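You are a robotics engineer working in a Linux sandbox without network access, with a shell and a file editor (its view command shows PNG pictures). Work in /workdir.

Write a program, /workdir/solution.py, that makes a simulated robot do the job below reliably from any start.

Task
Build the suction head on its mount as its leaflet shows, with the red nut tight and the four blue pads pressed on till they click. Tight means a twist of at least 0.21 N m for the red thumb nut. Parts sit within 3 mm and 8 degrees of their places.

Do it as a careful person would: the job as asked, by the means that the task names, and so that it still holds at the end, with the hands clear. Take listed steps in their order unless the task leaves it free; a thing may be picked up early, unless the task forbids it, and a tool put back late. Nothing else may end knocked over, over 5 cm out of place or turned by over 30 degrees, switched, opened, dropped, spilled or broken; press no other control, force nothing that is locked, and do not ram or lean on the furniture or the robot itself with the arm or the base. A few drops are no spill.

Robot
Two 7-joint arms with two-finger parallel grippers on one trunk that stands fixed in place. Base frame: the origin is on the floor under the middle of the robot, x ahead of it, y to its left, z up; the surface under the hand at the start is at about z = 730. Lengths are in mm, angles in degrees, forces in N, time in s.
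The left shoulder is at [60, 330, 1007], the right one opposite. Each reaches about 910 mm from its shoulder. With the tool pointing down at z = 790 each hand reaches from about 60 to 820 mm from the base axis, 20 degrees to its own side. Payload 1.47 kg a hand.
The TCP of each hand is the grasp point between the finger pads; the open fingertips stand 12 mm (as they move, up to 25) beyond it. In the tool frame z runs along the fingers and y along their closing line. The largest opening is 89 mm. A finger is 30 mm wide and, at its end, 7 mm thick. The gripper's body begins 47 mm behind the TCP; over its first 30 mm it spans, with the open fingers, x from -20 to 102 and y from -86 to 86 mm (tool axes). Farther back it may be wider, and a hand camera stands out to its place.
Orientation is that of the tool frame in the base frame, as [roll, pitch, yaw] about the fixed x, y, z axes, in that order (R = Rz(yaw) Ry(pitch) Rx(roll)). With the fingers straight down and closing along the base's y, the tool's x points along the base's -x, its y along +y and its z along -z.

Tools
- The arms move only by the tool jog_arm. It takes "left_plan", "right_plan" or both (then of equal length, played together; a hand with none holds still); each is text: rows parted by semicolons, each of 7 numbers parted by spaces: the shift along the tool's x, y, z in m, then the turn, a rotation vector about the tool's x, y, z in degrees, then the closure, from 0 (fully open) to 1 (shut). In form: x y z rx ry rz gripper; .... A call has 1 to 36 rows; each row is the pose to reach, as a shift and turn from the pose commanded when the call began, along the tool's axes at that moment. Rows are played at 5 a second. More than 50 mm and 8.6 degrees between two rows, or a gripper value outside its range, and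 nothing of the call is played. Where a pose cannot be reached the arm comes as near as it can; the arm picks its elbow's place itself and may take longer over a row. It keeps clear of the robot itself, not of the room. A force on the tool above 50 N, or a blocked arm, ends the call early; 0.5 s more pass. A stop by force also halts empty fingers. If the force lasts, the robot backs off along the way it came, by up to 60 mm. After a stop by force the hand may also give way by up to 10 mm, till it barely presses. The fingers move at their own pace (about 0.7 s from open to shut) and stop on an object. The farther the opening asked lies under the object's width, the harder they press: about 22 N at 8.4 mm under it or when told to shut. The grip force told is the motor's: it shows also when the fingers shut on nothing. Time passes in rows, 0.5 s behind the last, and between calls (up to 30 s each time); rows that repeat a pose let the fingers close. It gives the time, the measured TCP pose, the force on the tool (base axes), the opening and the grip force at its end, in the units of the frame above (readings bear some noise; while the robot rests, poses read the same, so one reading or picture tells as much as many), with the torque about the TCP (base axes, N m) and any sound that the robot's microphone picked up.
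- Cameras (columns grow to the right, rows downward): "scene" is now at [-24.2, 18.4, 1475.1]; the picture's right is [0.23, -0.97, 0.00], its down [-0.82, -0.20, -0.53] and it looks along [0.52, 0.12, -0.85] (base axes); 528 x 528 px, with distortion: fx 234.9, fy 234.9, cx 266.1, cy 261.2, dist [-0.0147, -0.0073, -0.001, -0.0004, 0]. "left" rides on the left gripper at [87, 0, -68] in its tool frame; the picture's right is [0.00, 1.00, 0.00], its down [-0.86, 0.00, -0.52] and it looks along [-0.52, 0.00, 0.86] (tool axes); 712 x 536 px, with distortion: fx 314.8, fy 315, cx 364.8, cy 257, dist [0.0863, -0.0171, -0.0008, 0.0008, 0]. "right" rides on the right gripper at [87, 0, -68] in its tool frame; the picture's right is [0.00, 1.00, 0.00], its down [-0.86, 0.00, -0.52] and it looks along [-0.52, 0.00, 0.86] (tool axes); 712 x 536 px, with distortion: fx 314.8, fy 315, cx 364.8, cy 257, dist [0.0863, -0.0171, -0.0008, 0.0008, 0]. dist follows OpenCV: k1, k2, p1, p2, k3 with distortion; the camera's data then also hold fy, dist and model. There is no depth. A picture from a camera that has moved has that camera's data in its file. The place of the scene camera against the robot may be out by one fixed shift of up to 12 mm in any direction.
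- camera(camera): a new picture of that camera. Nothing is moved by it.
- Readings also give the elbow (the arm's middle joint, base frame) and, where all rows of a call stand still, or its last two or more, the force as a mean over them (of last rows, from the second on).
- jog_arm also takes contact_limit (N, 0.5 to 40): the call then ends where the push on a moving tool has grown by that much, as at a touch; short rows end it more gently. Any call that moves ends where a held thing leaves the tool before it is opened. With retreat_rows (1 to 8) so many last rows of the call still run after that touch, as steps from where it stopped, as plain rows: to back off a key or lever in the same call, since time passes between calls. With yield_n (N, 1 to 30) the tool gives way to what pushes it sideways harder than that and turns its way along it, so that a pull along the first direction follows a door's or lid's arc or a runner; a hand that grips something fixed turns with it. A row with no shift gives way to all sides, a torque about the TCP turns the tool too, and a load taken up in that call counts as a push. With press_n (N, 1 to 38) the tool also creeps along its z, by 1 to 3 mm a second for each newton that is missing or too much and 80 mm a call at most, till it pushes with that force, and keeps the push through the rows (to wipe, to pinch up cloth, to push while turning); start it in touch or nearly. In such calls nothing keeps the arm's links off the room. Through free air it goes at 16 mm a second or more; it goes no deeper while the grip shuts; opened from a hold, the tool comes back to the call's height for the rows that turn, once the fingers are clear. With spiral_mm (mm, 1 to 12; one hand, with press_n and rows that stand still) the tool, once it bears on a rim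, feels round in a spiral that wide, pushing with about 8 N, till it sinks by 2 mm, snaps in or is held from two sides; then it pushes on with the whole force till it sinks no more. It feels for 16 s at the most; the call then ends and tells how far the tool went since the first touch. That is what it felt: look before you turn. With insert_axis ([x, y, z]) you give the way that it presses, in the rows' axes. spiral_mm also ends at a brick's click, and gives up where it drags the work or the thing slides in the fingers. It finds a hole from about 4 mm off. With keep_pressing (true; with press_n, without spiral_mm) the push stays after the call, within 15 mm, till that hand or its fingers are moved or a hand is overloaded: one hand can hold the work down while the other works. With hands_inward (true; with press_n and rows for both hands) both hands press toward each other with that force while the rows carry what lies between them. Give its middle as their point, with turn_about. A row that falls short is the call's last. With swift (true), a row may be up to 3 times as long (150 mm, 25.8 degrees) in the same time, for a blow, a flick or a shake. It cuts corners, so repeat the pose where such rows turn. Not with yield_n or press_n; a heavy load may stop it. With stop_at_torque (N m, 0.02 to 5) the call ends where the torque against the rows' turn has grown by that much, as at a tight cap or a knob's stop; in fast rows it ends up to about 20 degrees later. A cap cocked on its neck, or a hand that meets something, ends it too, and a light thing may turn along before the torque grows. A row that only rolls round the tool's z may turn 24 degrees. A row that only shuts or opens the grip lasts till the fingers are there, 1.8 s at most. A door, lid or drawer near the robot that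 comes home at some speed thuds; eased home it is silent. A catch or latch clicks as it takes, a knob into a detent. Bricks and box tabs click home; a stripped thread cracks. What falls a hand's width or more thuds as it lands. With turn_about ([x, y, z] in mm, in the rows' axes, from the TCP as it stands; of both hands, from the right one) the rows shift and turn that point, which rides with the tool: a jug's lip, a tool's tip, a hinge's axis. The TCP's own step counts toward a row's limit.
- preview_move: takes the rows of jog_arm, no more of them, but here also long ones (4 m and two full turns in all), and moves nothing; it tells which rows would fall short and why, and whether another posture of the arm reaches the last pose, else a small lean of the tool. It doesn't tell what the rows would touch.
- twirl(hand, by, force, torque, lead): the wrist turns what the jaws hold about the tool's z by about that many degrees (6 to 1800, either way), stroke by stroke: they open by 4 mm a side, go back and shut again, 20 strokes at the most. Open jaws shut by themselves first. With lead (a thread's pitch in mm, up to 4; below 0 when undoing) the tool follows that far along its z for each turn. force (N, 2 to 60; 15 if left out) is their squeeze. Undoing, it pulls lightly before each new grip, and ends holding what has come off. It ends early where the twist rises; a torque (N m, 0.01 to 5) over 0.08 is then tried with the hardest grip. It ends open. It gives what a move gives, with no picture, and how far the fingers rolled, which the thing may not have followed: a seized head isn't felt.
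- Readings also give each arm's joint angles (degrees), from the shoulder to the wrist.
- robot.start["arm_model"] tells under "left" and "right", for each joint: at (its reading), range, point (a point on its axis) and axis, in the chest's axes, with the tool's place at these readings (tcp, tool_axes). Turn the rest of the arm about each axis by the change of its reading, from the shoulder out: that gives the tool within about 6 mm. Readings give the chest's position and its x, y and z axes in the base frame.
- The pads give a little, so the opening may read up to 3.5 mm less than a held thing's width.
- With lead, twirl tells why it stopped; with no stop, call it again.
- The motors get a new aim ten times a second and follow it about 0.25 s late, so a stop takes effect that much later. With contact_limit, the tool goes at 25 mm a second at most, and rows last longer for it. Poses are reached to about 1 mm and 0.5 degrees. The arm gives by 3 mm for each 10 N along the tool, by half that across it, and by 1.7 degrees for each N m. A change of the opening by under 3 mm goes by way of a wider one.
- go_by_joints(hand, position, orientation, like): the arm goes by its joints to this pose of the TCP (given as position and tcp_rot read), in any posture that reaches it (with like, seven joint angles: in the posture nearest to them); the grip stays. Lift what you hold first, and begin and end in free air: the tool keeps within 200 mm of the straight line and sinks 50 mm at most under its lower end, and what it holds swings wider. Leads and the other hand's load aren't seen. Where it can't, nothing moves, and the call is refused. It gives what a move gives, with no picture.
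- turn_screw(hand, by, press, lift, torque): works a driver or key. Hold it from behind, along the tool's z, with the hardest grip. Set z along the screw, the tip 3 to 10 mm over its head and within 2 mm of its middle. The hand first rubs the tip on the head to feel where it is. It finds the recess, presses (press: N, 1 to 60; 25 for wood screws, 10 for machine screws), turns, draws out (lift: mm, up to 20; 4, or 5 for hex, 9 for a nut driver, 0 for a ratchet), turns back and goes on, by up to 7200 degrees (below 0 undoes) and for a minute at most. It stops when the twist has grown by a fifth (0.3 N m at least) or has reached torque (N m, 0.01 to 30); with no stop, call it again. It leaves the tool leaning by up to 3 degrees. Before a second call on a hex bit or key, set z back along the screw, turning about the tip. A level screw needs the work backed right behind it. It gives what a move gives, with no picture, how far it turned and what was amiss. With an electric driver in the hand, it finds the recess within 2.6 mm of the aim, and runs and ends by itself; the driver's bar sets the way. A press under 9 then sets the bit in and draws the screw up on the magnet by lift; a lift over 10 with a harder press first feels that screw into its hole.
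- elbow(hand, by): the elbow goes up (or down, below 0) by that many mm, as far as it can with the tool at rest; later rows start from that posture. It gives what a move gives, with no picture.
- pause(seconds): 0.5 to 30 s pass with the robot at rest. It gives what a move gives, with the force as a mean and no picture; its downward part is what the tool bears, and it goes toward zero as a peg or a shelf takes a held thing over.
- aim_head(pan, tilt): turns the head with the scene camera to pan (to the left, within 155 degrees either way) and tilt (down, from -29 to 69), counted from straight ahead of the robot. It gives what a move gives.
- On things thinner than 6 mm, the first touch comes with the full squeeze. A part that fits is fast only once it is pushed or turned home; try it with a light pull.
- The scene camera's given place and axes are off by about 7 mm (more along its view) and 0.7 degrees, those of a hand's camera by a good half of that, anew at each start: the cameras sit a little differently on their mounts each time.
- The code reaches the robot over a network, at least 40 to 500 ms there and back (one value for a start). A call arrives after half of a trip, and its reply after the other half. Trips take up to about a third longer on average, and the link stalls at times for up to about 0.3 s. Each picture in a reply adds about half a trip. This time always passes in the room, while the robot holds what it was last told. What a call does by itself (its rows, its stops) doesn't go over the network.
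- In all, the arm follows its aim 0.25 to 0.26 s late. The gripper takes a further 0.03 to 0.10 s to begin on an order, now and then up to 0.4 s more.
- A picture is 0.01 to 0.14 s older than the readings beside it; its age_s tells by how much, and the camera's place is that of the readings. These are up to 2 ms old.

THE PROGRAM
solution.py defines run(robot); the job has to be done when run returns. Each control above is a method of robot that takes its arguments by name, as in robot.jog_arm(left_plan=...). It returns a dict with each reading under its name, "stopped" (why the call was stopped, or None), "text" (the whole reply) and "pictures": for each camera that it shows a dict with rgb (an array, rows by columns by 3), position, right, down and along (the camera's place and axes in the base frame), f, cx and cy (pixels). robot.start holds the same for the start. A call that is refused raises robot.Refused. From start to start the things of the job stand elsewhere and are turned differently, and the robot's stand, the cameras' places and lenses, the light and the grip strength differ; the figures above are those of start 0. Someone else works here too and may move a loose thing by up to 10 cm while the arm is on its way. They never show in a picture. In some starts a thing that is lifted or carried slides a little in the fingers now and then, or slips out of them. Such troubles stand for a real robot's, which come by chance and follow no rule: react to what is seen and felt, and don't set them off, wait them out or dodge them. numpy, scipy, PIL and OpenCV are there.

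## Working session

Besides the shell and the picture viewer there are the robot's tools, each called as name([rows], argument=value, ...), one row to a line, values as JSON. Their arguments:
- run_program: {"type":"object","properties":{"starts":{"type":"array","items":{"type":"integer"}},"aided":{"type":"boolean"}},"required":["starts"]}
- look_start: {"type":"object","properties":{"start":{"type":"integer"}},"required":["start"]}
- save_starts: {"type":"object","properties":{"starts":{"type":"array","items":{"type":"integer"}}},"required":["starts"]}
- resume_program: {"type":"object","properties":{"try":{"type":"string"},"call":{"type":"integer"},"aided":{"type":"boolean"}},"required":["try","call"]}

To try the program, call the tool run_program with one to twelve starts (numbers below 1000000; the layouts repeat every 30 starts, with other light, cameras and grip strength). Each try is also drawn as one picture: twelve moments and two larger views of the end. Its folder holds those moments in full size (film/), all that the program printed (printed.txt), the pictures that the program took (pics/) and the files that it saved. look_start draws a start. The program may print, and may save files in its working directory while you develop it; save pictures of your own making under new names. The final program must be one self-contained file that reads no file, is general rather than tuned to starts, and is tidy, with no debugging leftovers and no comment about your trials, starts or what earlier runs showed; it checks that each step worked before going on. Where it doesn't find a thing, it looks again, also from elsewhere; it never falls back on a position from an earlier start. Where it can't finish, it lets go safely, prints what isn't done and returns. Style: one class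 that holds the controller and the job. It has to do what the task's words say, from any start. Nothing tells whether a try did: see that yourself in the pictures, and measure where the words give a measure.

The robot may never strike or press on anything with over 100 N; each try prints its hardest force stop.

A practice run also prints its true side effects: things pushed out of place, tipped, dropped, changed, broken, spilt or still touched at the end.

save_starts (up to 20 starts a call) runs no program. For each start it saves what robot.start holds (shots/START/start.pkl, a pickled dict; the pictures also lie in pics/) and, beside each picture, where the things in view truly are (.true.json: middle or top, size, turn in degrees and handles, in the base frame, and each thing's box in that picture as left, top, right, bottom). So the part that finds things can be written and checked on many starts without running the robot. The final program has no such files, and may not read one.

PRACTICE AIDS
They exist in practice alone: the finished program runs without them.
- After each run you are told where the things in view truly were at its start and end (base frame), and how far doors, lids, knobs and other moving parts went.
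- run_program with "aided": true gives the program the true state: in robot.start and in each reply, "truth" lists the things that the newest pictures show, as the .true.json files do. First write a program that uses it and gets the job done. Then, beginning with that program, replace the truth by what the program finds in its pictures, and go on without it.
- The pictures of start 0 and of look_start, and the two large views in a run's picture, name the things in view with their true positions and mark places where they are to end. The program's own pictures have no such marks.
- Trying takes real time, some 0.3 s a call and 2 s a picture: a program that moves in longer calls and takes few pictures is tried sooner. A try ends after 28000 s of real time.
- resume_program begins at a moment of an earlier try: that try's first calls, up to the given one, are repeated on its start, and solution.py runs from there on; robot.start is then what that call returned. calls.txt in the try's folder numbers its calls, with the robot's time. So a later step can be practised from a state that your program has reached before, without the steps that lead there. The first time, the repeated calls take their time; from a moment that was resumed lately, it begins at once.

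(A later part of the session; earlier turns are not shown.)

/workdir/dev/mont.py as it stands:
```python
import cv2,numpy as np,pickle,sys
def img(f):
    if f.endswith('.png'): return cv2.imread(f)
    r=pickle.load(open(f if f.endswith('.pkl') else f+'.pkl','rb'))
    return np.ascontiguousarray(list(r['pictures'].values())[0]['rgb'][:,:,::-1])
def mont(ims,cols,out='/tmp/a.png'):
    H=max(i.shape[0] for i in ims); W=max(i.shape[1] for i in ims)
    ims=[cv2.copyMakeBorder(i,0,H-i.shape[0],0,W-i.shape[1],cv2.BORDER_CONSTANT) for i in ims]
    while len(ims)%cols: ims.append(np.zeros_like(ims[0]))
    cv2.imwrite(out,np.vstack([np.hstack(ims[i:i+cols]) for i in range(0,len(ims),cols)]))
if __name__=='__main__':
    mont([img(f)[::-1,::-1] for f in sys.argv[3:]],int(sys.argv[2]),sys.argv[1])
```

run_program(starts=[30,31,32,33,34,35,36,37,38,39,40,41], aided=true)

```text
start 30: the program ran to its end; ended at 8 s after 6 calls; force stops 0; side effects: none; picture: runs/013_start30/film.png
truly, at the start (base frame, mm): black coupling middle [557.0, 247.0, 773.0], turned -83.0 degrees; orange seal middle [322.0, 311.0, 748.0], turned -93.0 degrees; orange seal middle [316.0, 221.0, 748.0], turned -93.0 degrees; white filter middle [430.0, 331.0, 745.0], turned 166.0 degrees; green filter sleeve middle [587.0, 113.0, 745.0], turned -97.0 degrees; silver cross middle [531.0, -53.0, 741.0], turned 167.0 degrees; red thumb nut middle [413.0, 182.0, 737.0], turned 38.0 degrees; blue suction pad middle [564.0, 345.0, 743.0], turned 147.0 degrees; blue suction pad middle [419.0, 63.0, 743.0], turned -109.0 degrees; blue suction pad middle [403.0, 241.0, 743.0], turned -126.0 degrees; blue suction pad middle [276.0, 42.0, 743.0], turned 165.0 degrees;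 pad board middle [360.0, -7.0, 737.0], turned -90.0 degrees; seal board middle [319.0, 266.0, 741.0], turned -93.0 degrees; yellow limit sensor middle [350.0, -250.0, 743.0], turned -84.0 degrees; white scale bar middle [430.0, -292.0, 737.0], turned -88.0 degrees; slide table middle [540.0, -297.0, 748.0], turned -93.0 degrees
truly, at the end (base frame, mm): black coupling middle [557.0, 247.0, 773.0], turned -83.0 degrees; orange seal middle [322.0, 311.0, 748.0], turned -93.0 degrees; orange seal middle [316.0, 221.0, 748.0], turned -93.0 degrees; white filter middle [430.0, 331.0, 745.0], turned 166.0 degrees; green filter sleeve middle [587.0, 113.0, 745.0], turned -97.0 degrees; silver cross middle [531.0, -53.0, 741.0], turned 167.0 degrees; red thumb nut middle [413.0, 182.0, 737.0], turned 38.0 degrees; blue suction pad middle [564.0, 345.0, 743.0], turned 147.0 degrees; blue suction pad middle [419.0, 63.0, 743.0], turned -109.0 degrees; blue suction pad middle [403.0, 241.0, 743.0], turned -126.0 degrees; blue suction pad middle [276.0, 42.0, 743.0], turned 165.0 degrees; suction head leaflet middle [755.0, 81.0, 863.0], turned -87.0 degrees; slide table middle [540.0, -297.0, 748.0], turned -93.0 degrees; white scale bar middle [430.0, -292.0, 737.0], turned -88.0 degrees; yellow limit sensor middle [350.0, -250.0, 743.0], turned -84.0 degrees; blue limit sensor middle [350.0, -324.0, 743.0], turned -96.0 degrees
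l  at [379.6, 220.6, 980.0] [179.9, -30.9, 0.0] F [0.1, 0.7, -0.2] T [0.02, -0.03, -0.01] w 88.9 0.1 j7 25.2 t 5.6
r  at [380.3, -220.0, 979.7] [-179.9, -30.8, 0.0] F [-0.5, -0.7, -0.1] T [0.02, -0.02, -0.01] w 88.5 0.1 j7 6.3 t 5.6
l  at [559.7, 178.2, 980.9] [-179.9, -31.1, -0.1] F [-0.2, 0.1, 0.1] T [-0.01, 0.0, 0.01] w 88.9 0.0 j7 32.7 t 7.9
r  at [560.0, -181.2, 982.3] [179.7, -31.1, 0.2] F [-0.1, -0.2, 0.4] T [-0.01, -0.02, 0.0] w 88.5 0.1 j7 19.0 t 7.9

start 31: the program ran to its end; ended at 8 s after 6 calls; force stops 0; side effects: none; picture: runs/013_start31/film.png
truly, at the start (base frame, mm): black coupling middle [539.0, 142.0, 773.0], turned -173.0 degrees; orange seal middle [293.0, 229.0, 748.0], turned -80.0 degrees; orange seal middle [308.0, 140.0, 748.0], turned -80.0 degrees; white filter middle [401.0, 55.0, 745.0], turned -90.0 degrees; green filter sleeve middle [447.0, 141.0, 745.0], turned 150.0 degrees; silver cross middle [571.0, -222.0, 741.0], turned -101.0 degrees; red thumb nut middle [295.0, -25.0, 737.0], turned 67.0 degrees; blue suction pad middle [285.0, -224.0, 743.0], turned -158.0 degrees; blue suction pad middle [602.0, 176.0, 743.0], turned -86.0 degrees; blue suction pad middle [276.0, -158.0, 743.0], turned -124.0 degrees; blue suction pad middle [533.0, -71.0, 743.0], turned 84.0 degrees; black holder ring middle [570.0, 397.0, 740.0], turned 90.0 degrees; pad board middle [360.0, -107.0, 737.0], turned -90.0 degrees; black holder ring middle [488.0, 397.0, 740.0], turned 90.0 degrees; black holder ring middle [570.0, 477.0, 740.0], turned 90.0 degrees; black holder ring middle [488.0, 477.0, 740.0], turned 90.0 degrees
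truly, at the end (base frame, mm): black coupling middle [539.0, 142.0, 773.0], turned -173.0 degrees; orange seal middle [293.0, 229.0, 748.0], turned -80.0 degrees; orange seal middle [308.0, 140.0, 748.0], turned -80.0 degrees; white filter middle [401.0, 55.0, 745.0], turned -90.0 degrees; green filter sleeve middle [447.0, 141.0, 745.0], turned 150.0 degrees; silver cross middle [571.0, -222.0, 741.0], turned -101.0 degrees; red thumb nut middle [295.0, -25.0, 737.0], turned 67.0 degrees; blue suction pad middle [285.0, -224.0, 743.0], turned -158.0 degrees; blue suction pad middle [602.0, 176.0, 743.0], turned -86.0 degrees; blue suction pad middle [276.0, -158.0, 743.0], turned -124.0 degrees; blue suction pad middle [533.0, -71.0, 743.0], turned 84.0 degrees; suction head leaflet middle [755.0, 92.0, 863.0], turned -93.0 degrees; black holder ring middle [570.0, 397.0, 740.0], turned 90.0 degrees; pad board middle [360.0, -107.0, 737.0], turned -90.0 degrees; slide table middle [540.0, -397.0, 748.0], turned -93.0 degrees; black holder ring middle [488.0, 397.0, 740.0], turned 90.0 degrees
l  at [379.1, 220.2, 978.9] [-179.9, -31.2, 0.0] F [-0.3, 0.8, 1.0] T [0.03, 0.01, 0.01] w 88.6 0.1 j7 43.7 t 5.6
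r  at [380.2, -220.4, 979.9] [-179.9, -31.1, 0.0] F [-0.4, -0.9, -0.4] T [0.0, -0.04, 0.0] w 88.6 0.0 j7 12.1 t 5.6
l  at [560.2, 180.5, 980.5] [-179.9, -31.2, -0.1] F [-0.8, 0.0, -0.2] T [0.06, -0.01, -0.01] w 88.6 0.1 j7 38.3 t 7.9
r  at [560.2, -180.0, 979.3] [-179.9, -31.1, 0.0] F [0.8, -0.2, 0.7] T [-0.01, 0.0, 0.03] w 88.6 0.0 j7 25.6 t 7.9

start 32: the program ran to its end; ended at 8 s after 6 calls; force stops 0; side effects: none; picture: runs/013_start32/film.png
truly, at the start (base frame, mm): black coupling middle [487.0, 228.0, 773.0], turned -19.0 degrees; orange seal middle [371.0, 315.0, 748.0], turned -87.0 degrees; orange seal middle [375.0, 225.0, 748.0], turned -87.0 degrees; white filter middle [563.0, 309.0, 745.0], turned -90.0 degrees; green filter sleeve middle [478.0, 322.0, 745.0], turned 107.0 degrees; silver cross middle [497.0, -124.0, 741.0], turned 20.0 degrees; red thumb nut middle [565.0, 3.0, 737.0], turned -5.0 degrees; blue suction pad middle [612.0, 145.0, 743.0], turned 34.0 degrees; blue suction pad middle [404.0, 112.0, 743.0], turned 55.0 degrees; blue suction pad middle [291.0, -35.0, 743.0], turned 63.0 degrees; blue suction pad middle [592.0, 87.0, 743.0], turned -30.0 degrees; seal board middle [373.0, 270.0, 741.0], turned -87.0 degrees; pad board middle [360.0, -57.0, 737.0], turned -90.0 degrees; black thumb nut middle [410.0, 452.0, 737.0], turned 90.0 degrees; black holder ring middle [488.0, 447.0, 740.0], turned 90.0 degrees; dock sign middle [335.0, 490.0, 757.0], turned -90.0 degrees
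truly, at the end (base frame, mm): black coupling middle [487.0, 228.0, 773.0], turned -19.0 degrees; orange seal middle [371.0, 315.0, 748.0], turned -87.0 degrees; orange seal middle [375.0, 225.0, 748.0], turned -87.0 degrees; white filter middle [563.0, 309.0, 745.0], turned -90.0 degrees; green filter sleeve middle [478.0, 322.0, 745.0], turned 107.0 degrees; silver cross middle [497.0, -124.0, 741.0], turned 20.0 degrees; red thumb nut middle [565.0, 3.0, 737.0], turned -5.0 degrees; blue suction pad middle [612.0, 145.0, 743.0], turned 34.0 degrees; blue suction pad middle [404.0, 112.0, 743.0], turned 55.0 degrees; blue suction pad middle [291.0, -35.0, 743.0], turned 63.0 degrees; blue suction pad middle [592.0, 87.0, 743.0], turned -30.0 degrees; slide table middle [540.0, -347.0, 748.0], turned -93.0 degrees; suction head leaflet middle [786.0, 57.0, 863.0], turned -96.0 degrees; white scale bar middle [430.0, -342.0, 737.0], turned -88.0 degrees; seal board middle [373.0, 270.0, 741.0], turned -87.0 degrees; pad board middle [360.0, -57.0, 737.0], turned -90.0 degrees
l  at [379.1, 219.9, 979.8] [-180.0, -31.1, 0.0] F [-0.8, 0.0, 0.2] T [-0.05, -0.01, 0.0] w 88.8 0.1 j7 22.5 t 5.6
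r  at [378.9, -221.5, 980.1] [179.8, -31.0, -0.1] F [-0.3, -0.2, 0.7] T [0.0, 0.0, 0.01] w 88.9 0.1 j7 7.7 t 5.6
l  at [563.5, 181.1, 981.5] [-180.0, -31.1, 0.0] F [0.0, 0.5, 0.2] T [0.01, -0.01, -0.02] w 88.8 0.2 j7 31.0 t 7.8
r  at [560.7, -176.7, 978.7] [-179.6, -31.0, -0.4] F [-0.3, -1.2, 0.4] T [0.01, -0.01, 0.01] w 88.9 0.0 j7 22.8 t 7.8

start 33: the program ran to its end; ended at 9 s after 6 calls; force stops 0; side effects: none; picture: runs/013_start33/film.png
truly, at the start (base frame, mm): black coupling middle [520.0, 250.0, 773.0], turned 73.0 degrees; orange seal middle [371.0, 211.0, 748.0], turned -85.0 degrees; orange seal middle [379.0, 121.0, 748.0], turned -85.0 degrees; white filter middle [569.0, 61.0, 745.0], turned 93.0 degrees; green filter sleeve middle [458.0, 357.0, 745.0], turned -34.0 degrees; silver cross middle [493.0, -138.0, 741.0], turned -86.0 degrees; red thumb nut middle [454.0, -17.0, 737.0], turned 20.0 degrees; blue suction pad middle [346.0, 338.0, 743.0], turned 50.0 degrees; blue suction pad middle [283.0, 119.0, 743.0], turned 143.0 degrees; blue suction pad middle [285.0, -137.0, 743.0], turned 159.0 degrees; blue suction pad middle [591.0, 129.0, 743.0], turned 153.0 degrees; dock sign middle [335.0, 490.0, 757.0], turned -90.0 degrees; black thumb nut middle [410.0, 452.0, 737.0], turned 90.0 degrees; black holder ring middle [488.0, 447.0, 740.0], turned 90.0 degrees; sign foot middle [335.0, 490.0, 739.0], turned -90.0 degrees; black thumb nut middle [410.0, 527.0, 737.0], turned 90.0 degrees
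truly, at the end (base frame, mm): black coupling middle [520.0, 250.0, 773.0], turned 73.0 degrees; orange seal middle [371.0, 211.0, 748.0], turned -85.0 degrees; orange seal middle [379.0, 121.0, 748.0], turned -85.0 degrees; white filter middle [569.0, 61.0, 745.0], turned 93.0 degrees; green filter sleeve middle [458.0, 357.0, 745.0], turned -34.0 degrees; silver cross middle [493.0, -138.0, 741.0], turned -86.0 degrees; red thumb nut middle [454.0, -17.0, 737.0], turned 20.0 degrees; blue suction pad middle [346.0, 338.0, 743.0], turned 50.0 degrees; blue suction pad middle [283.0, 119.0, 743.0], turned 143.0 degrees; blue suction pad middle [285.0, -137.0, 743.0], turned 159.0 degrees; blue suction pad middle [591.0, 129.0, 743.0], turned 153.0 degrees; suction head leaflet middle [755.0, 109.0, 863.0], turned -94.0 degrees; slide table middle [540.0, -347.0, 748.0], turned -93.0 degrees; seal board middle [375.0, 166.0, 741.0], turned -85.0 degrees; white scale bar middle [430.0, -342.0, 737.0], turned -88.0 degrees; yellow limit sensor middle [350.0, -300.0, 743.0], turned -84.0 degrees
l  at [379.0, 220.9, 980.2] [-179.9, -31.2, 0.2] F [-0.4, 1.1, -0.7] T [-0.03, 0.01, 0.02] w 88.7 0.0 j7 29.4 t 5.6
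r  at [381.2, -219.7, 979.8] [179.7, -30.8, 0.2] F [0.8, -0.8, 1.0] T [0.0, 0.02, -0.01] w 88.8 0.1 j7 5.1 t 5.6
l  at [563.9, 181.2, 979.4] [180.0, -30.8, -0.2] F [0.6, 0.1, 0.3] T [-0.03, 0.0, -0.02] w 88.7 0.0 j7 32.9 t 8.1
r  at [560.3, -183.9, 981.6] [-179.5, -31.2, -0.2] F [0.3, 0.1, -0.2] T [-0.01, 0.03, 0.01] w 88.8 0.0 j7 16.6 t 8.1

start 34: the program ran to its end; ended at 11 s after 6 calls; force stops 0; side effects: none; picture: runs/013_start34/film.png
truly, at the start (base frame, mm): black coupling middle [656.0, 235.0, 773.0], turned -95.0 degrees; orange seal middle [418.0, 307.0, 748.0], turned -94.0 degrees; orange seal middle [412.0, 217.0, 748.0], turned -94.0 degrees; white filter middle [695.0, 60.0, 745.0], turned 78.0 degrees; green filter sleeve middle [406.0, 114.0, 745.0], turned 56.0 degrees; silver cross middle [568.0, -70.0, 741.0], turned -92.0 degrees; red thumb nut middle [539.0, 189.0, 737.0], turned 30.0 degrees; blue suction pad middle [637.0, -173.0, 743.0], turned -5.0 degrees; blue suction pad middle [673.0, 133.0, 743.0], turned -120.0 degrees; blue suction pad middle [395.0, 2.0, 743.0], turned -21.0 degrees; blue suction pad middle [356.0, -55.0, 743.0], turned -80.0 degrees; pad board middle [460.0, -57.0, 737.0], turned -90.0 degrees; seal board middle [415.0, 262.0, 741.0], turned -94.0 degrees; yellow limit sensor middle [450.0, -300.0, 743.0], turned -84.0 degrees; dock sign middle [435.0, 490.0, 757.0], turned -90.0 degrees; black thumb nut middle [510.0, 452.0, 737.0], turned 90.0 degrees
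truly, at the end (base frame, mm): black coupling middle [656.0, 235.0, 773.0], turned -95.0 degrees; orange seal middle [418.0, 307.0, 748.0], turned -94.0 degrees; orange seal middle [412.0, 217.0, 748.0], turned -94.0 degrees; white filter middle [695.0, 60.0, 745.0], turned 78.0 degrees; green filter sleeve middle [406.0, 114.0, 745.0], turned 56.0 degrees; silver cross middle [568.0, -70.0, 741.0], turned -92.0 degrees; red thumb nut middle [539.0, 189.0, 737.0], turned 30.0 degrees; blue suction pad middle [637.0, -173.0, 743.0], turned -5.0 degrees; blue suction pad middle [673.0, 133.0, 743.0], turned -120.0 degrees; blue suction pad middle [395.0, 2.0, 743.0], turned -21.0 degrees; blue suction pad middle [356.0, -55.0, 743.0], turned -80.0 degrees; yellow limit sensor middle [450.0, -300.0, 743.0], turned -84.0 degrees; pad board middle [460.0, -57.0, 737.0], turned -90.0 degrees; white scale bar middle [530.0, -342.0, 737.0], turned -88.0 degrees; seal board middle [415.0, 262.0, 741.0], turned -94.0 degrees; slide table middle [640.0, -347.0, 748.0], turned -93.0 degrees
l  at [380.4, 219.7, 979.6] [-179.9, -31.1, 0.1] F [0.3, 0.4, -0.7] T [0.01, 0.01, 0.0] w 89.0 0.0 j7 18.9 t 5.8
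r  at [379.6, -220.1, 979.8] [-179.8, -31.2, -0.2] F [-0.1, 0.1, -0.4] T [0.0, 0.0, -0.01] w 89.1 0.0 j7 5.7 t 5.8
l  at [560.5, 180.5, 980.0] [-179.9, -31.1, 0.0] F [-0.7, -0.8, 0.8] T [-0.05, 0.01, 0.01] w 89.0 0.0 j7 29.6 t 9.5
r  at [560.2, -179.0, 978.8] [179.7, -30.9, 0.2] F [-0.2, 0.3, -0.1] T [0.03, -0.02, 0.04] w 89.1 0.1 j7 20.4 t 9.5

start 35: the program ran to its end; ended at 9 s after 6 calls; force stops 0; side effects: none; picture: runs/013_start35/film.png
truly, at the start (base frame, mm): black coupling middle [719.0, 39.0, 773.0], turned 91.0 degrees; orange seal middle [450.0, 302.0, 748.0], turned -76.0 degrees; orange seal middle [472.0, 215.0, 748.0], turned -76.0 degrees; white filter middle [609.0, 297.0, 745.0], turned -15.0 degrees; green filter sleeve middle [760.0, 155.0, 745.0], turned -92.0 degrees; silver cross middle [694.0, -90.0, 741.0], turned -1.0 degrees; red thumb nut middle [567.0, -89.0, 737.0], turned -80.0 degrees; blue suction pad middle [667.0, 226.0, 743.0], turned 96.0 degrees; blue suction pad middle [659.0, -194.0, 743.0], turned 47.0 degrees; blue suction pad middle [610.0, 188.0, 743.0], turned -28.0 degrees; blue suction pad middle [443.0, -123.0, 743.0], turned -79.0 degrees; seal board middle [461.0, 259.0, 741.0], turned -76.0 degrees; dock sign middle [485.0, 490.0, 757.0], turned -90.0 degrees; black thumb nut middle [560.0, 452.0, 737.0], turned 90.0 degrees; pad board middle [510.0, -57.0, 737.0], turned -90.0 degrees; sign foot middle [485.0, 490.0, 739.0], turned -90.0 degrees
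truly, at the end (base frame, mm): black coupling middle [719.0, 39.0, 773.0], turned 91.0 degrees; orange seal middle [450.0, 302.0, 748.0], turned -76.0 degrees; orange seal middle [472.0, 215.0, 748.0], turned -76.0 degrees; white filter middle [609.0, 297.0, 745.0], turned -15.0 degrees; green filter sleeve middle [760.0, 155.0, 745.0], turned -92.0 degrees; silver cross middle [694.0, -90.0, 741.0], turned -1.0 degrees; red thumb nut middle [567.0, -89.0, 737.0], turned -80.0 degrees; blue suction pad middle [667.0, 226.0, 743.0], turned 96.0 degrees; blue suction pad middle [659.0, -194.0, 743.0], turned 47.0 degrees; blue suction pad middle [610.0, 188.0, 743.0], turned -28.0 degrees; blue suction pad middle [443.0, -123.0, 743.0], turned -79.0 degrees; yellow limit sensor middle [500.0, -300.0, 743.0], turned -84.0 degrees; seal board middle [461.0, 259.0, 741.0], turned -76.0 degrees; pad board middle [510.0, -57.0, 737.0], turned -90.0 degrees; white scale bar middle [580.0, -342.0, 737.0], turned -88.0 degrees; blue limit sensor middle [500.0, -374.0, 743.0], turned -96.0 degrees
l  at [380.3, 220.1, 979.8] [-179.8, -31.2, 0.0] F [0.4, 0.4, -0.4] T [-0.02, -0.02, -0.02] w 88.9 0.2 j7 28.6 t 5.6
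r  at [379.4, -221.7, 980.8] [-179.8, -31.1, 0.1] F [-0.1, 0.0, 0.1] T [-0.01, -0.01, 0.02] w 89.1 0.2 j7 10.7 t 5.6
l  at [558.3, 174.8, 977.8] [179.7, -30.8, 0.2] F [0.1, 0.2, -0.2] T [0.0, 0.01, -0.02] w 88.9 0.0 j7 34.1 t 8.5
r  at [562.1, -176.8, 978.2] [179.7, -30.9, -0.1] F [-0.2, 1.0, 0.9] T [-0.04, 0.05, -0.01] w 89.1 0.0 j7 27.2 t 8.5

start 36: the program ran to its end; ended at 11 s after 6 calls; force stops 0; side effects: none; picture: runs/013_start36/film.png
truly, at the start (base frame, mm): black coupling middle [359.0, 13.0, 773.0], turned -151.0 degrees; orange seal middle [456.0, 200.0, 748.0], turned -91.0 degrees; orange seal middle [454.0, 111.0, 748.0], turned -91.0 degrees; white filter middle [676.0, 65.0, 745.0], turned 8.0 degrees; green filter sleeve middle [584.0, 159.0, 745.0], turned -52.0 degrees; silver cross middle [650.0, -261.0, 741.0], turned -2.0 degrees; red thumb nut middle [702.0, -22.0, 737.0], turned -162.0 degrees; blue suction pad middle [536.0, -234.0, 743.0], turned -88.0 degrees; blue suction pad middle [389.0, 123.0, 743.0], turned 5.0 degrees; blue suction pad middle [394.0, -245.0, 743.0], turned -63.0 degrees; blue suction pad middle [521.0, -30.0, 743.0], turned 21.0 degrees; pad board middle [460.0, -157.0, 737.0], turned -90.0 degrees; seal board middle [455.0, 156.0, 741.0], turned -91.0 degrees; dock sign middle [435.0, 390.0, 757.0], turned -90.0 degrees; black thumb nut middle [510.0, 352.0, 737.0], turned 90.0 degrees; sign foot middle [435.0, 390.0, 739.0], turned -90.0 degrees
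truly, at the end (base frame, mm): black coupling middle [359.0, 13.0, 773.0], turned -151.0 degrees; orange seal middle [456.0, 200.0, 748.0], turned -91.0 degrees; orange seal middle [454.0, 111.0, 748.0], turned -91.0 degrees; white filter middle [676.0, 65.0, 745.0], turned 8.0 degrees; green filter sleeve middle [584.0, 159.0, 745.0], turned -52.0 degrees; silver cross middle [650.0, -261.0, 741.0], turned -2.0 degrees; red thumb nut middle [702.0, -22.0, 737.0], turned -162.0 degrees; blue suction pad middle [536.0, -234.0, 743.0], turned -88.0 degrees; blue suction pad middle [389.0, 123.0, 743.0], turned 5.0 degrees; blue suction pad middle [394.0, -245.0, 743.0], turned -63.0 degrees; blue suction pad middle [521.0, -30.0, 743.0], turned 21.0 degrees; pad board middle [460.0, -157.0, 737.0], turned -90.0 degrees; seal board middle [455.0, 156.0, 741.0], turned -91.0 degrees; black holder ring middle [588.0, 347.0, 740.0], turned 90.0 degrees; black thumb nut middle [510.0, 352.0, 737.0], turned 90.0 degrees; black holder ring middle [670.0, 347.0, 740.0], turned 90.0 degrees
l  at [379.8, 220.2, 979.5] [-180.0, -31.0, 0.1] F [-0.2, -0.5, -0.2] T [0.01, -0.02, 0.0] w 88.7 0.1 j7 9.5 t 5.7
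r  at [380.7, -221.2, 980.3] [-179.9, -31.2, -0.1] F [-1.1, -0.4, 0.5] T [-0.01, 0.01, -0.01] w 88.7 0.0 j7 19.2 t 5.7
l  at [560.8, 180.9, 980.1] [-180.0, -31.0, 0.1] F [0.1, 0.1, 0.0] T [-0.02, 0.01, 0.0] w 88.7 0.0 j7 23.5 t 9.2
r  at [559.2, -178.7, 980.5] [-180.0, -30.8, -0.1] F [0.2, -0.1, 0.4] T [0.02, -0.01, 0.0] w 88.7 0.0 j7 29.7 t 9.2

start 37: the program ran to its end; ended at 10 s after 6 calls; force stops 0; side effects: none; picture: runs/013_start37/film.png
truly, at the start (base frame, mm): black coupling middle [603.0, 208.0, 773.0], turned -112.0 degrees; orange seal middle [397.0, 309.0, 748.0], turned -107.0 degrees; orange seal middle [371.0, 223.0, 748.0], turned -107.0 degrees; white filter middle [541.0, 288.0, 745.0], turned -20.0 degrees; green filter sleeve middle [521.0, 376.0, 745.0], turned 103.0 degrees; silver cross middle [544.0, -146.0, 741.0], turned 0.0 degrees; red thumb nut middle [437.0, 62.0, 737.0], turned -82.0 degrees; blue suction pad middle [568.0, 4.0, 743.0], turned 125.0 degrees; blue suction pad middle [285.0, 4.0, 743.0], turned -148.0 degrees; blue suction pad middle [295.0, 133.0, 743.0], turned 29.0 degrees; blue suction pad middle [432.0, -56.0, 743.0], turned -9.0 degrees; pad board middle [360.0, -57.0, 737.0], turned -90.0 degrees; black holder ring middle [488.0, 447.0, 740.0], turned 90.0 degrees; black holder ring middle [570.0, 447.0, 740.0], turned 90.0 degrees; black thumb nut middle [410.0, 452.0, 737.0], turned 90.0 degrees; seal board middle [384.0, 266.0, 741.0], turned -107.0 degrees
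truly, at the end (base frame, mm): black coupling middle [603.0, 208.0, 773.0], turned -112.0 degrees; orange seal middle [397.0, 309.0, 748.0], turned -107.0 degrees; orange seal middle [371.0, 223.0, 748.0], turned -107.0 degrees; white filter middle [541.0, 288.0, 745.0], turned -20.0 degrees; green filter sleeve middle [521.0, 376.0, 745.0], turned 103.0 degrees; silver cross middle [544.0, -146.0, 741.0], turned 0.0 degrees; red thumb nut middle [437.0, 62.0, 737.0], turned -82.0 degrees; blue suction pad middle [568.0, 4.0, 743.0], turned 125.0 degrees; blue suction pad middle [285.0, 4.0, 743.0], turned -148.0 degrees; blue suction pad middle [295.0, 133.0, 743.0], turned 29.0 degrees; blue suction pad middle [432.0, -56.0, 743.0], turned -9.0 degrees; suction head leaflet middle [765.0, 110.0, 863.0], turned -94.0 degrees; slide table middle [540.0, -347.0, 748.0], turned -93.0 degrees; seal board middle [384.0, 266.0, 741.0], turned -107.0 degrees; white scale bar middle [430.0, -342.0, 737.0], turned -88.0 degrees; yellow limit sensor middle [350.0, -300.0, 743.0], turned -84.0 degrees
l  at [379.7, 221.1, 980.6] [180.0, -30.9, 0.1] F [0.3, -0.2, -0.7] T [0.02, 0.01, -0.02] w 89.0 0.0 j7 12.4 t 5.7
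r  at [380.2, -219.4, 979.5] [179.8, -31.1, 0.1] F [0.2, -0.2, 0.4] T [0.01, -0.02, 0.0] w 88.9 0.0 j7 5.7 t 5.7
l  at [559.3, 178.8, 980.7] [180.0, -30.9, 0.1] F [-0.1, 1.1, -0.9] T [0.0, 0.05, 0.0] w 89.0 0.0 j7 26.0 t 8.8
r  at [558.7, -180.2, 979.7] [-179.6, -31.0, -0.1] F [0.8, -0.2, -0.2] T [-0.02, -0.04, 0.02] w 88.9 0.2 j7 17.7 t 8.8

start 38: the program ran to its end; ended at 8 s after 6 calls; force stops 0; side effects: none; picture: runs/013_start38/film.png
truly, at the start (base frame, mm): black coupling middle [503.0, 61.0, 773.0], turned 153.0 degrees; orange seal middle [379.0, 159.0, 748.0], turned -115.0 degrees; orange seal middle [341.0, 78.0, 748.0], turned -115.0 degrees; white filter middle [561.0, -79.0, 745.0], turned 1.0 degrees; green filter sleeve middle [273.0, -14.0, 745.0], turned 2.0 degrees; silver cross middle [536.0, -208.0, 741.0], turned -106.0 degrees; red thumb nut middle [608.0, 12.0, 737.0], turned -173.0 degrees; blue suction pad middle [295.0, -259.0, 743.0], turned 125.0 degrees; blue suction pad middle [287.0, -187.0, 743.0], turned 104.0 degrees; blue suction pad middle [376.0, -377.0, 743.0], turned -30.0 degrees; blue suction pad middle [499.0, -336.0, 743.0], turned -134.0 degrees; slide table middle [540.0, -497.0, 748.0], turned -93.0 degrees; seal board middle [360.0, 118.0, 741.0], turned -115.0 degrees; white scale bar middle [430.0, -492.0, 737.0], turned -88.0 degrees; yellow limit sensor middle [350.0, -450.0, 743.0], turned -84.0 degrees; pad board middle [360.0, -207.0, 737.0], turned -90.0 degrees
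truly, at the end (base frame, mm): black coupling middle [503.0, 61.0, 773.0], turned 153.0 degrees; orange seal middle [379.0, 159.0, 748.0], turned -115.0 degrees; orange seal middle [341.0, 78.0, 748.0], turned -115.0 degrees; white filter middle [561.0, -79.0, 745.0], turned 1.0 degrees; green filter sleeve middle [273.0, -14.0, 745.0], turned 2.0 degrees; silver cross middle [536.0, -208.0, 741.0], turned -106.0 degrees; red thumb nut middle [608.0, 12.0, 737.0], turned -173.0 degrees; blue suction pad middle [295.0, -259.0, 743.0], turned 125.0 degrees; blue suction pad middle [287.0, -187.0, 743.0], turned 104.0 degrees; blue suction pad middle [376.0, -377.0, 743.0], turned -30.0 degrees; blue suction pad middle [499.0, -336.0, 743.0], turned -134.0 degrees; black holder ring middle [570.0, 297.0, 740.0], turned 90.0 degrees; black holder ring middle [488.0, 297.0, 740.0], turned 90.0 degrees; suction head leaflet middle [779.0, -122.0, 863.0], turned -87.0 degrees; black holder ring middle [570.0, 377.0, 740.0], turned 90.0 degrees; black thumb nut middle [410.0, 302.0, 737.0], turned 90.0 degrees
l  at [379.2, 220.8, 980.0] [179.8, -31.1, 0.1] F [0.3, 0.8, 0.7] T [0.03, 0.01, 0.0] w 88.9 0.1 j7 6.3 t 5.6
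r  at [379.7, -220.4, 979.0] [179.9, -31.0, 0.1] F [0.1, -0.1, 0.2] T [0.01, -0.01, -0.01] w 88.6 0.1 j7 35.1 t 5.6
l  at [561.9, 179.2, 981.0] [-179.6, -31.0, -0.2] F [0.1, 0.0, 0.4] T [0.0, -0.05, 0.03] w 88.9 0.0 j7 21.5 t 7.7
r  at [559.2, -179.4, 980.4] [179.8, -30.9, 0.2] F [0.0, 0.6, -0.3] T [-0.01, -0.03, 0.01] w 88.6 0.1 j7 35.5 t 7.7

start 39: the program ran to its end; ended at 8 s after 6 calls; force stops 0; side effects: none; picture: runs/013_start39/film.png
truly, at the start (base frame, mm): black coupling middle [559.0, 137.0, 773.0], turned -81.0 degrees; orange seal middle [479.0, 242.0, 748.0], turned -94.0 degrees; orange seal middle [472.0, 152.0, 748.0], turned -94.0 degrees; white filter middle [588.0, 258.0, 745.0], turned -142.0 degrees; green filter sleeve middle [470.0, 57.0, 745.0], turned 20.0 degrees; silver cross middle [610.0, -161.0, 741.0], turned -103.0 degrees; red thumb nut middle [357.0, 196.0, 737.0], turned -143.0 degrees; blue suction pad middle [377.0, 118.0, 743.0], turned 110.0 degrees; blue suction pad middle [394.0, -55.0, 743.0], turned 45.0 degrees; blue suction pad middle [498.0, -20.0, 743.0], turned -103.0 degrees; blue suction pad middle [454.0, -167.0, 751.0], turned 31.0 degrees; pad board middle [439.0, -103.0, 737.0], turned -88.0 degrees; seal board middle [475.0, 197.0, 741.0], turned -94.0 degrees; dock sign middle [435.0, 440.0, 757.0], turned -90.0 degrees; black thumb nut middle [510.0, 402.0, 737.0], turned 90.0 degrees; sign foot middle [435.0, 440.0, 739.0], turned -90.0 degrees
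truly, at the end (base frame, mm): black coupling middle [559.0, 137.0, 773.0], turned -81.0 degrees; orange seal middle [479.0, 242.0, 748.0], turned -94.0 degrees; orange seal middle [472.0, 152.0, 748.0], turned -94.0 degrees; white filter middle [588.0, 258.0, 745.0], turned -142.0 degrees; green filter sleeve middle [470.0, 57.0, 745.0], turned 20.0 degrees; silver cross middle [610.0, -161.0, 741.0], turned -103.0 degrees; red thumb nut middle [357.0, 196.0, 737.0], turned -143.0 degrees; blue suction pad middle [377.0, 118.0, 743.0], turned 110.0 degrees; blue suction pad middle [394.0, -55.0, 743.0], turned 45.0 degrees; blue suction pad middle [498.0, -20.0, 743.0], turned -103.0 degrees; blue suction pad middle [454.0, -167.0, 751.0], turned 31.0 degrees; seal board middle [475.0, 197.0, 741.0], turned -94.0 degrees; pad board middle [439.0, -103.0, 737.0], turned -88.0 degrees; yellow limit sensor middle [450.0, -350.0, 743.0], turned -84.0 degrees; black holder ring middle [588.0, 397.0, 740.0], turned 90.0 degrees; white scale bar middle [530.0, -392.0, 737.0], turned -88.0 degrees
l  at [380.2, 221.0, 979.5] [-179.9, -31.1, -0.2] F [0.8, -0.6, 0.6] T [0.01, 0.01, 0.03] w 88.8 0.2 j7 7.7 t 5.6
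r  at [379.8, -220.7, 980.4] [-179.9, -31.0, -0.2] F [0.1, 0.1, 0.2] T [0.01, 0.05, 0.02] w 88.8 0.1 j7 16.2 t 5.6
l  at [560.2, 179.8, 980.0] [180.0, -31.0, 0.2] F [-0.5, 0.0, 0.1] T [-0.02, 0.02, -0.02] w 88.8 0.0 j7 22.8 t 7.8
r  at [561.3, -179.4, 981.5] [-179.9, -30.9, -0.2] F [0.3, -0.5, -0.1] T [-0.01, -0.04, 0.03] w 88.8 0.0 j7 28.4 t 7.8

start 40: the program ran to its end; ended at 11 s after 6 calls; force stops 0; side effects: none; picture: runs/013_start40/film.png
truly, at the start (base frame, mm): black coupling middle [608.0, 97.0, 773.0], turned -77.0 degrees; orange seal middle [378.0, 216.0, 748.0], turned -84.0 degrees; orange seal middle [387.0, 126.0, 748.0], turned -84.0 degrees; white filter middle [706.0, 241.0, 745.0], turned -75.0 degrees; green filter sleeve middle [500.0, 177.0, 745.0], turned 17.0 degrees; silver cross middle [553.0, -187.0, 741.0], turned -21.0 degrees; red thumb nut middle [590.0, 223.0, 737.0], turned -164.0 degrees; blue suction pad middle [456.0, -15.0, 743.0], turned -63.0 degrees; blue suction pad middle [633.0, 3.0, 743.0], turned -39.0 degrees; blue suction pad middle [306.0, -24.0, 743.0], turned 63.0 degrees; blue suction pad middle [362.0, -176.0, 743.0], turned 52.0 degrees; pad board middle [410.0, -157.0, 737.0], turned -90.0 degrees; seal board middle [383.0, 171.0, 741.0], turned -84.0 degrees; yellow limit sensor middle [400.0, -400.0, 743.0], turned -84.0 degrees; black thumb nut middle [460.0, 352.0, 737.0], turned 90.0 degrees; dock sign middle [385.0, 390.0, 757.0], turned -90.0 degrees
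truly, at the end (base frame, mm): black coupling middle [608.0, 97.0, 773.0], turned -77.0 degrees; orange seal middle [378.0, 216.0, 748.0], turned -84.0 degrees; orange seal middle [387.0, 126.0, 748.0], turned -84.0 degrees; white filter middle [706.0, 241.0, 745.0], turned -75.0 degrees; green filter sleeve middle [500.0, 177.0, 745.0], turned 17.0 degrees; silver cross middle [553.0, -187.0, 741.0], turned -21.0 degrees; red thumb nut middle [590.0, 223.0, 737.0], turned -164.0 degrees; blue suction pad middle [456.0, -15.0, 743.0], turned -63.0 degrees; blue suction pad middle [633.0, 3.0, 743.0], turned -39.0 degrees; blue suction pad middle [306.0, -24.0, 743.0], turned 63.0 degrees; blue suction pad middle [362.0, -176.0, 743.0], turned 52.0 degrees; pad board middle [410.0, -157.0, 737.0], turned -90.0 degrees; black holder ring middle [538.0, 347.0, 740.0], turned 90.0 degrees; black holder ring middle [620.0, 347.0, 740.0], turned 90.0 degrees; seal board middle [383.0, 171.0, 741.0], turned -84.0 degrees; black thumb nut middle [460.0, 352.0, 737.0], turned 90.0 degrees
l  at [380.3, 219.7, 980.1] [179.9, -31.2, 0.1] F [0.4, -0.4, 0.4] T [0.0, 0.0, -0.02] w 89.1 0.0 j7 27.7 t 5.8
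r  at [380.6, -219.7, 979.3] [179.9, -31.2, 0.0] F [-0.1, -0.1, -0.2] T [0.01, -0.01, 0.02] w 88.6 0.0 j7 27.6 t 5.8
l  at [559.1, 180.3, 980.3] [180.0, -30.8, 0.1] F [-0.4, -0.1, -0.1] T [-0.01, -0.03, 0.02] w 89.1 0.0 j7 32.8 t 9.6
r  at [559.8, -180.0, 979.5] [179.9, -30.8, 0.1] F [0.1, 0.5, 0.3] T [0.0, -0.02, 0.03] w 88.6 0.1 j7 32.9 t 9.6

start 41: the program ran to its end; ended at 11 s after 6 calls; force stops 0; side effects: none; picture: runs/013_start41/film.png
truly, at the start (base frame, mm): black coupling middle [440.0, 161.0, 773.0], turned 137.0 degrees; orange seal middle [285.0, 216.0, 748.0], turned -91.0 degrees; orange seal middle [283.0, 127.0, 748.0], turned -91.0 degrees; white filter middle [433.0, 44.0, 745.0], turned 2.0 degrees; green filter sleeve middle [591.0, 63.0, 745.0], turned -37.0 degrees; silver cross middle [522.0, -192.0, 741.0], turned -1.0 degrees; red thumb nut middle [361.0, 134.0, 737.0], turned -96.0 degrees; blue suction pad middle [516.0, 135.0, 743.0], turned 138.0 degrees; blue suction pad middle [370.0, 27.0, 751.0], turned 9.0 degrees; blue suction pad middle [554.0, -70.0, 743.0], turned -108.0 degrees; blue suction pad middle [288.0, -152.0, 743.0], turned -101.0 degrees; pad board middle [357.0, -74.0, 737.0], turned -95.0 degrees; seal board middle [284.0, 172.0, 741.0], turned -91.0 degrees; black thumb nut middle [410.0, 402.0, 737.0], turned 90.0 degrees; black holder ring middle [488.0, 397.0, 740.0], turned 90.0 degrees; yellow limit sensor middle [350.0, -350.0, 743.0], turned -84.0 degrees
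truly, at the end (base frame, mm): black coupling middle [440.0, 161.0, 773.0], turned 137.0 degrees; orange seal middle [285.0, 216.0, 748.0], turned -91.0 degrees; orange seal middle [283.0, 127.0, 748.0], turned -91.0 degrees; white filter middle [433.0, 44.0, 745.0], turned 2.0 degrees; green filter sleeve middle [591.0, 63.0, 745.0], turned -37.0 degrees; silver cross middle [522.0, -192.0, 741.0], turned -1.0 degrees; red thumb nut middle [361.0, 134.0, 737.0], turned -96.0 degrees; blue suction pad middle [516.0, 135.0, 743.0], turned 138.0 degrees; blue suction pad middle [370.0, 27.0, 751.0], turned 9.0 degrees; blue suction pad middle [554.0, -70.0, 743.0], turned -108.0 degrees; blue suction pad middle [288.0, -152.0, 743.0], turned -101.0 degrees; suction head leaflet middle [772.0, -11.0, 863.0], turned -84.0 degrees; black holder ring middle [570.0, 397.0, 740.0], turned 90.0 degrees; slide table middle [540.0, -397.0, 748.0], turned -93.0 degrees; black holder ring middle [488.0, 397.0, 740.0], turned 90.0 degrees; pad board middle [357.0, -74.0, 737.0], turned -95.0 degrees
l  at [380.5, 219.6, 979.0] [-179.8, -31.0, 0.0] F [0.3, 0.5, -0.6] T [0.01, 0.01, -0.04] w 88.8 0.1 j7 9.5 t 5.8
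r  at [379.1, -220.5, 980.0] [-180.0, -30.9, -0.1] F [0.1, 0.9, 0.2] T [-0.01, -0.01, 0.04] w 88.8 0.1 j7 30.5 t 5.8
l  at [558.9, 180.0, 981.3] [179.7, -31.1, 0.3] F [1.0, -0.4, -0.9] T [0.0, 0.0, 0.01] w 88.8 0.1 j7 22.8 t 9.3
r  at [562.1, -181.0, 982.5] [-180.0, -30.9, 0.0] F [-0.5, -0.1, 0.1] T [0.02, 0.02, 0.01] w 88.8 0.2 j7 33.6 t 9.3
```

```bash
cd /workdir; ls -la --time-style=full-iso runs | tail -14
```

```text
drwxr-xr-x  4 agent agent 4096 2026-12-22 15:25:00.085487738 +0000 011_start0
drwxr-xr-x  4 agent agent 4096 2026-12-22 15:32:06.245503314 +0000 012_start0
drwxr-xr-x  4 agent agent 4096 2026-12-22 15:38:11.053516647 +0000 013_start30
drwxr-xr-x  4 agent agent 4096 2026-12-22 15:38:44.949517886 +0000 013_start31
drwxr-xr-x  4 agent agent 4096 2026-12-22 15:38:44.481517869 +0000 013_start32
drwxr-xr-x  4 agent agent 4096 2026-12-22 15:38:45.689517913 +0000 013_start33
drwxr-xr-x  4 agent agent 4096 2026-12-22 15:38:13.273516729 +0000 013_start34
drwxr-xr-x  4 agent agent 4096 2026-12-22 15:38:45.109517892 +0000 013_start35
drwxr-xr-x  4 agent agent 4096 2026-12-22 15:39:18.253519104 +0000 013_start36
drwxr-xr-x  4 agent agent 4096 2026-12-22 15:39:18.489519112 +0000 013_start37
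drwxr-xr-x  4 agent agent 4096 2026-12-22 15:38:09.305516584 +0000 013_start38
drwxr-xr-x  4 agent agent 4096 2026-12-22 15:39:18.221519102 +0000 013_start39
drwxr-xr-x  4 agent agent 4096 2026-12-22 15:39:19.085519134 +0000 013_start40
drwxr-xr-x  4 agent agent 4096 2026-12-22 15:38:13.205516726 +0000 013_start41
```

```bash
cd /workdir; python3 dev/mont.py /tmp/a.png 2 runs/013_start35/l1 runs/013_start35/r1 runs/013_start35/l0 runs/013_start35/r0; python3 dev/mont.py /tmp/b.png 2 runs/013_start32/l1 runs/013_start37/l1 runs/013_start39/l1 runs/013_start41/r1
```

```text
(no output)
```

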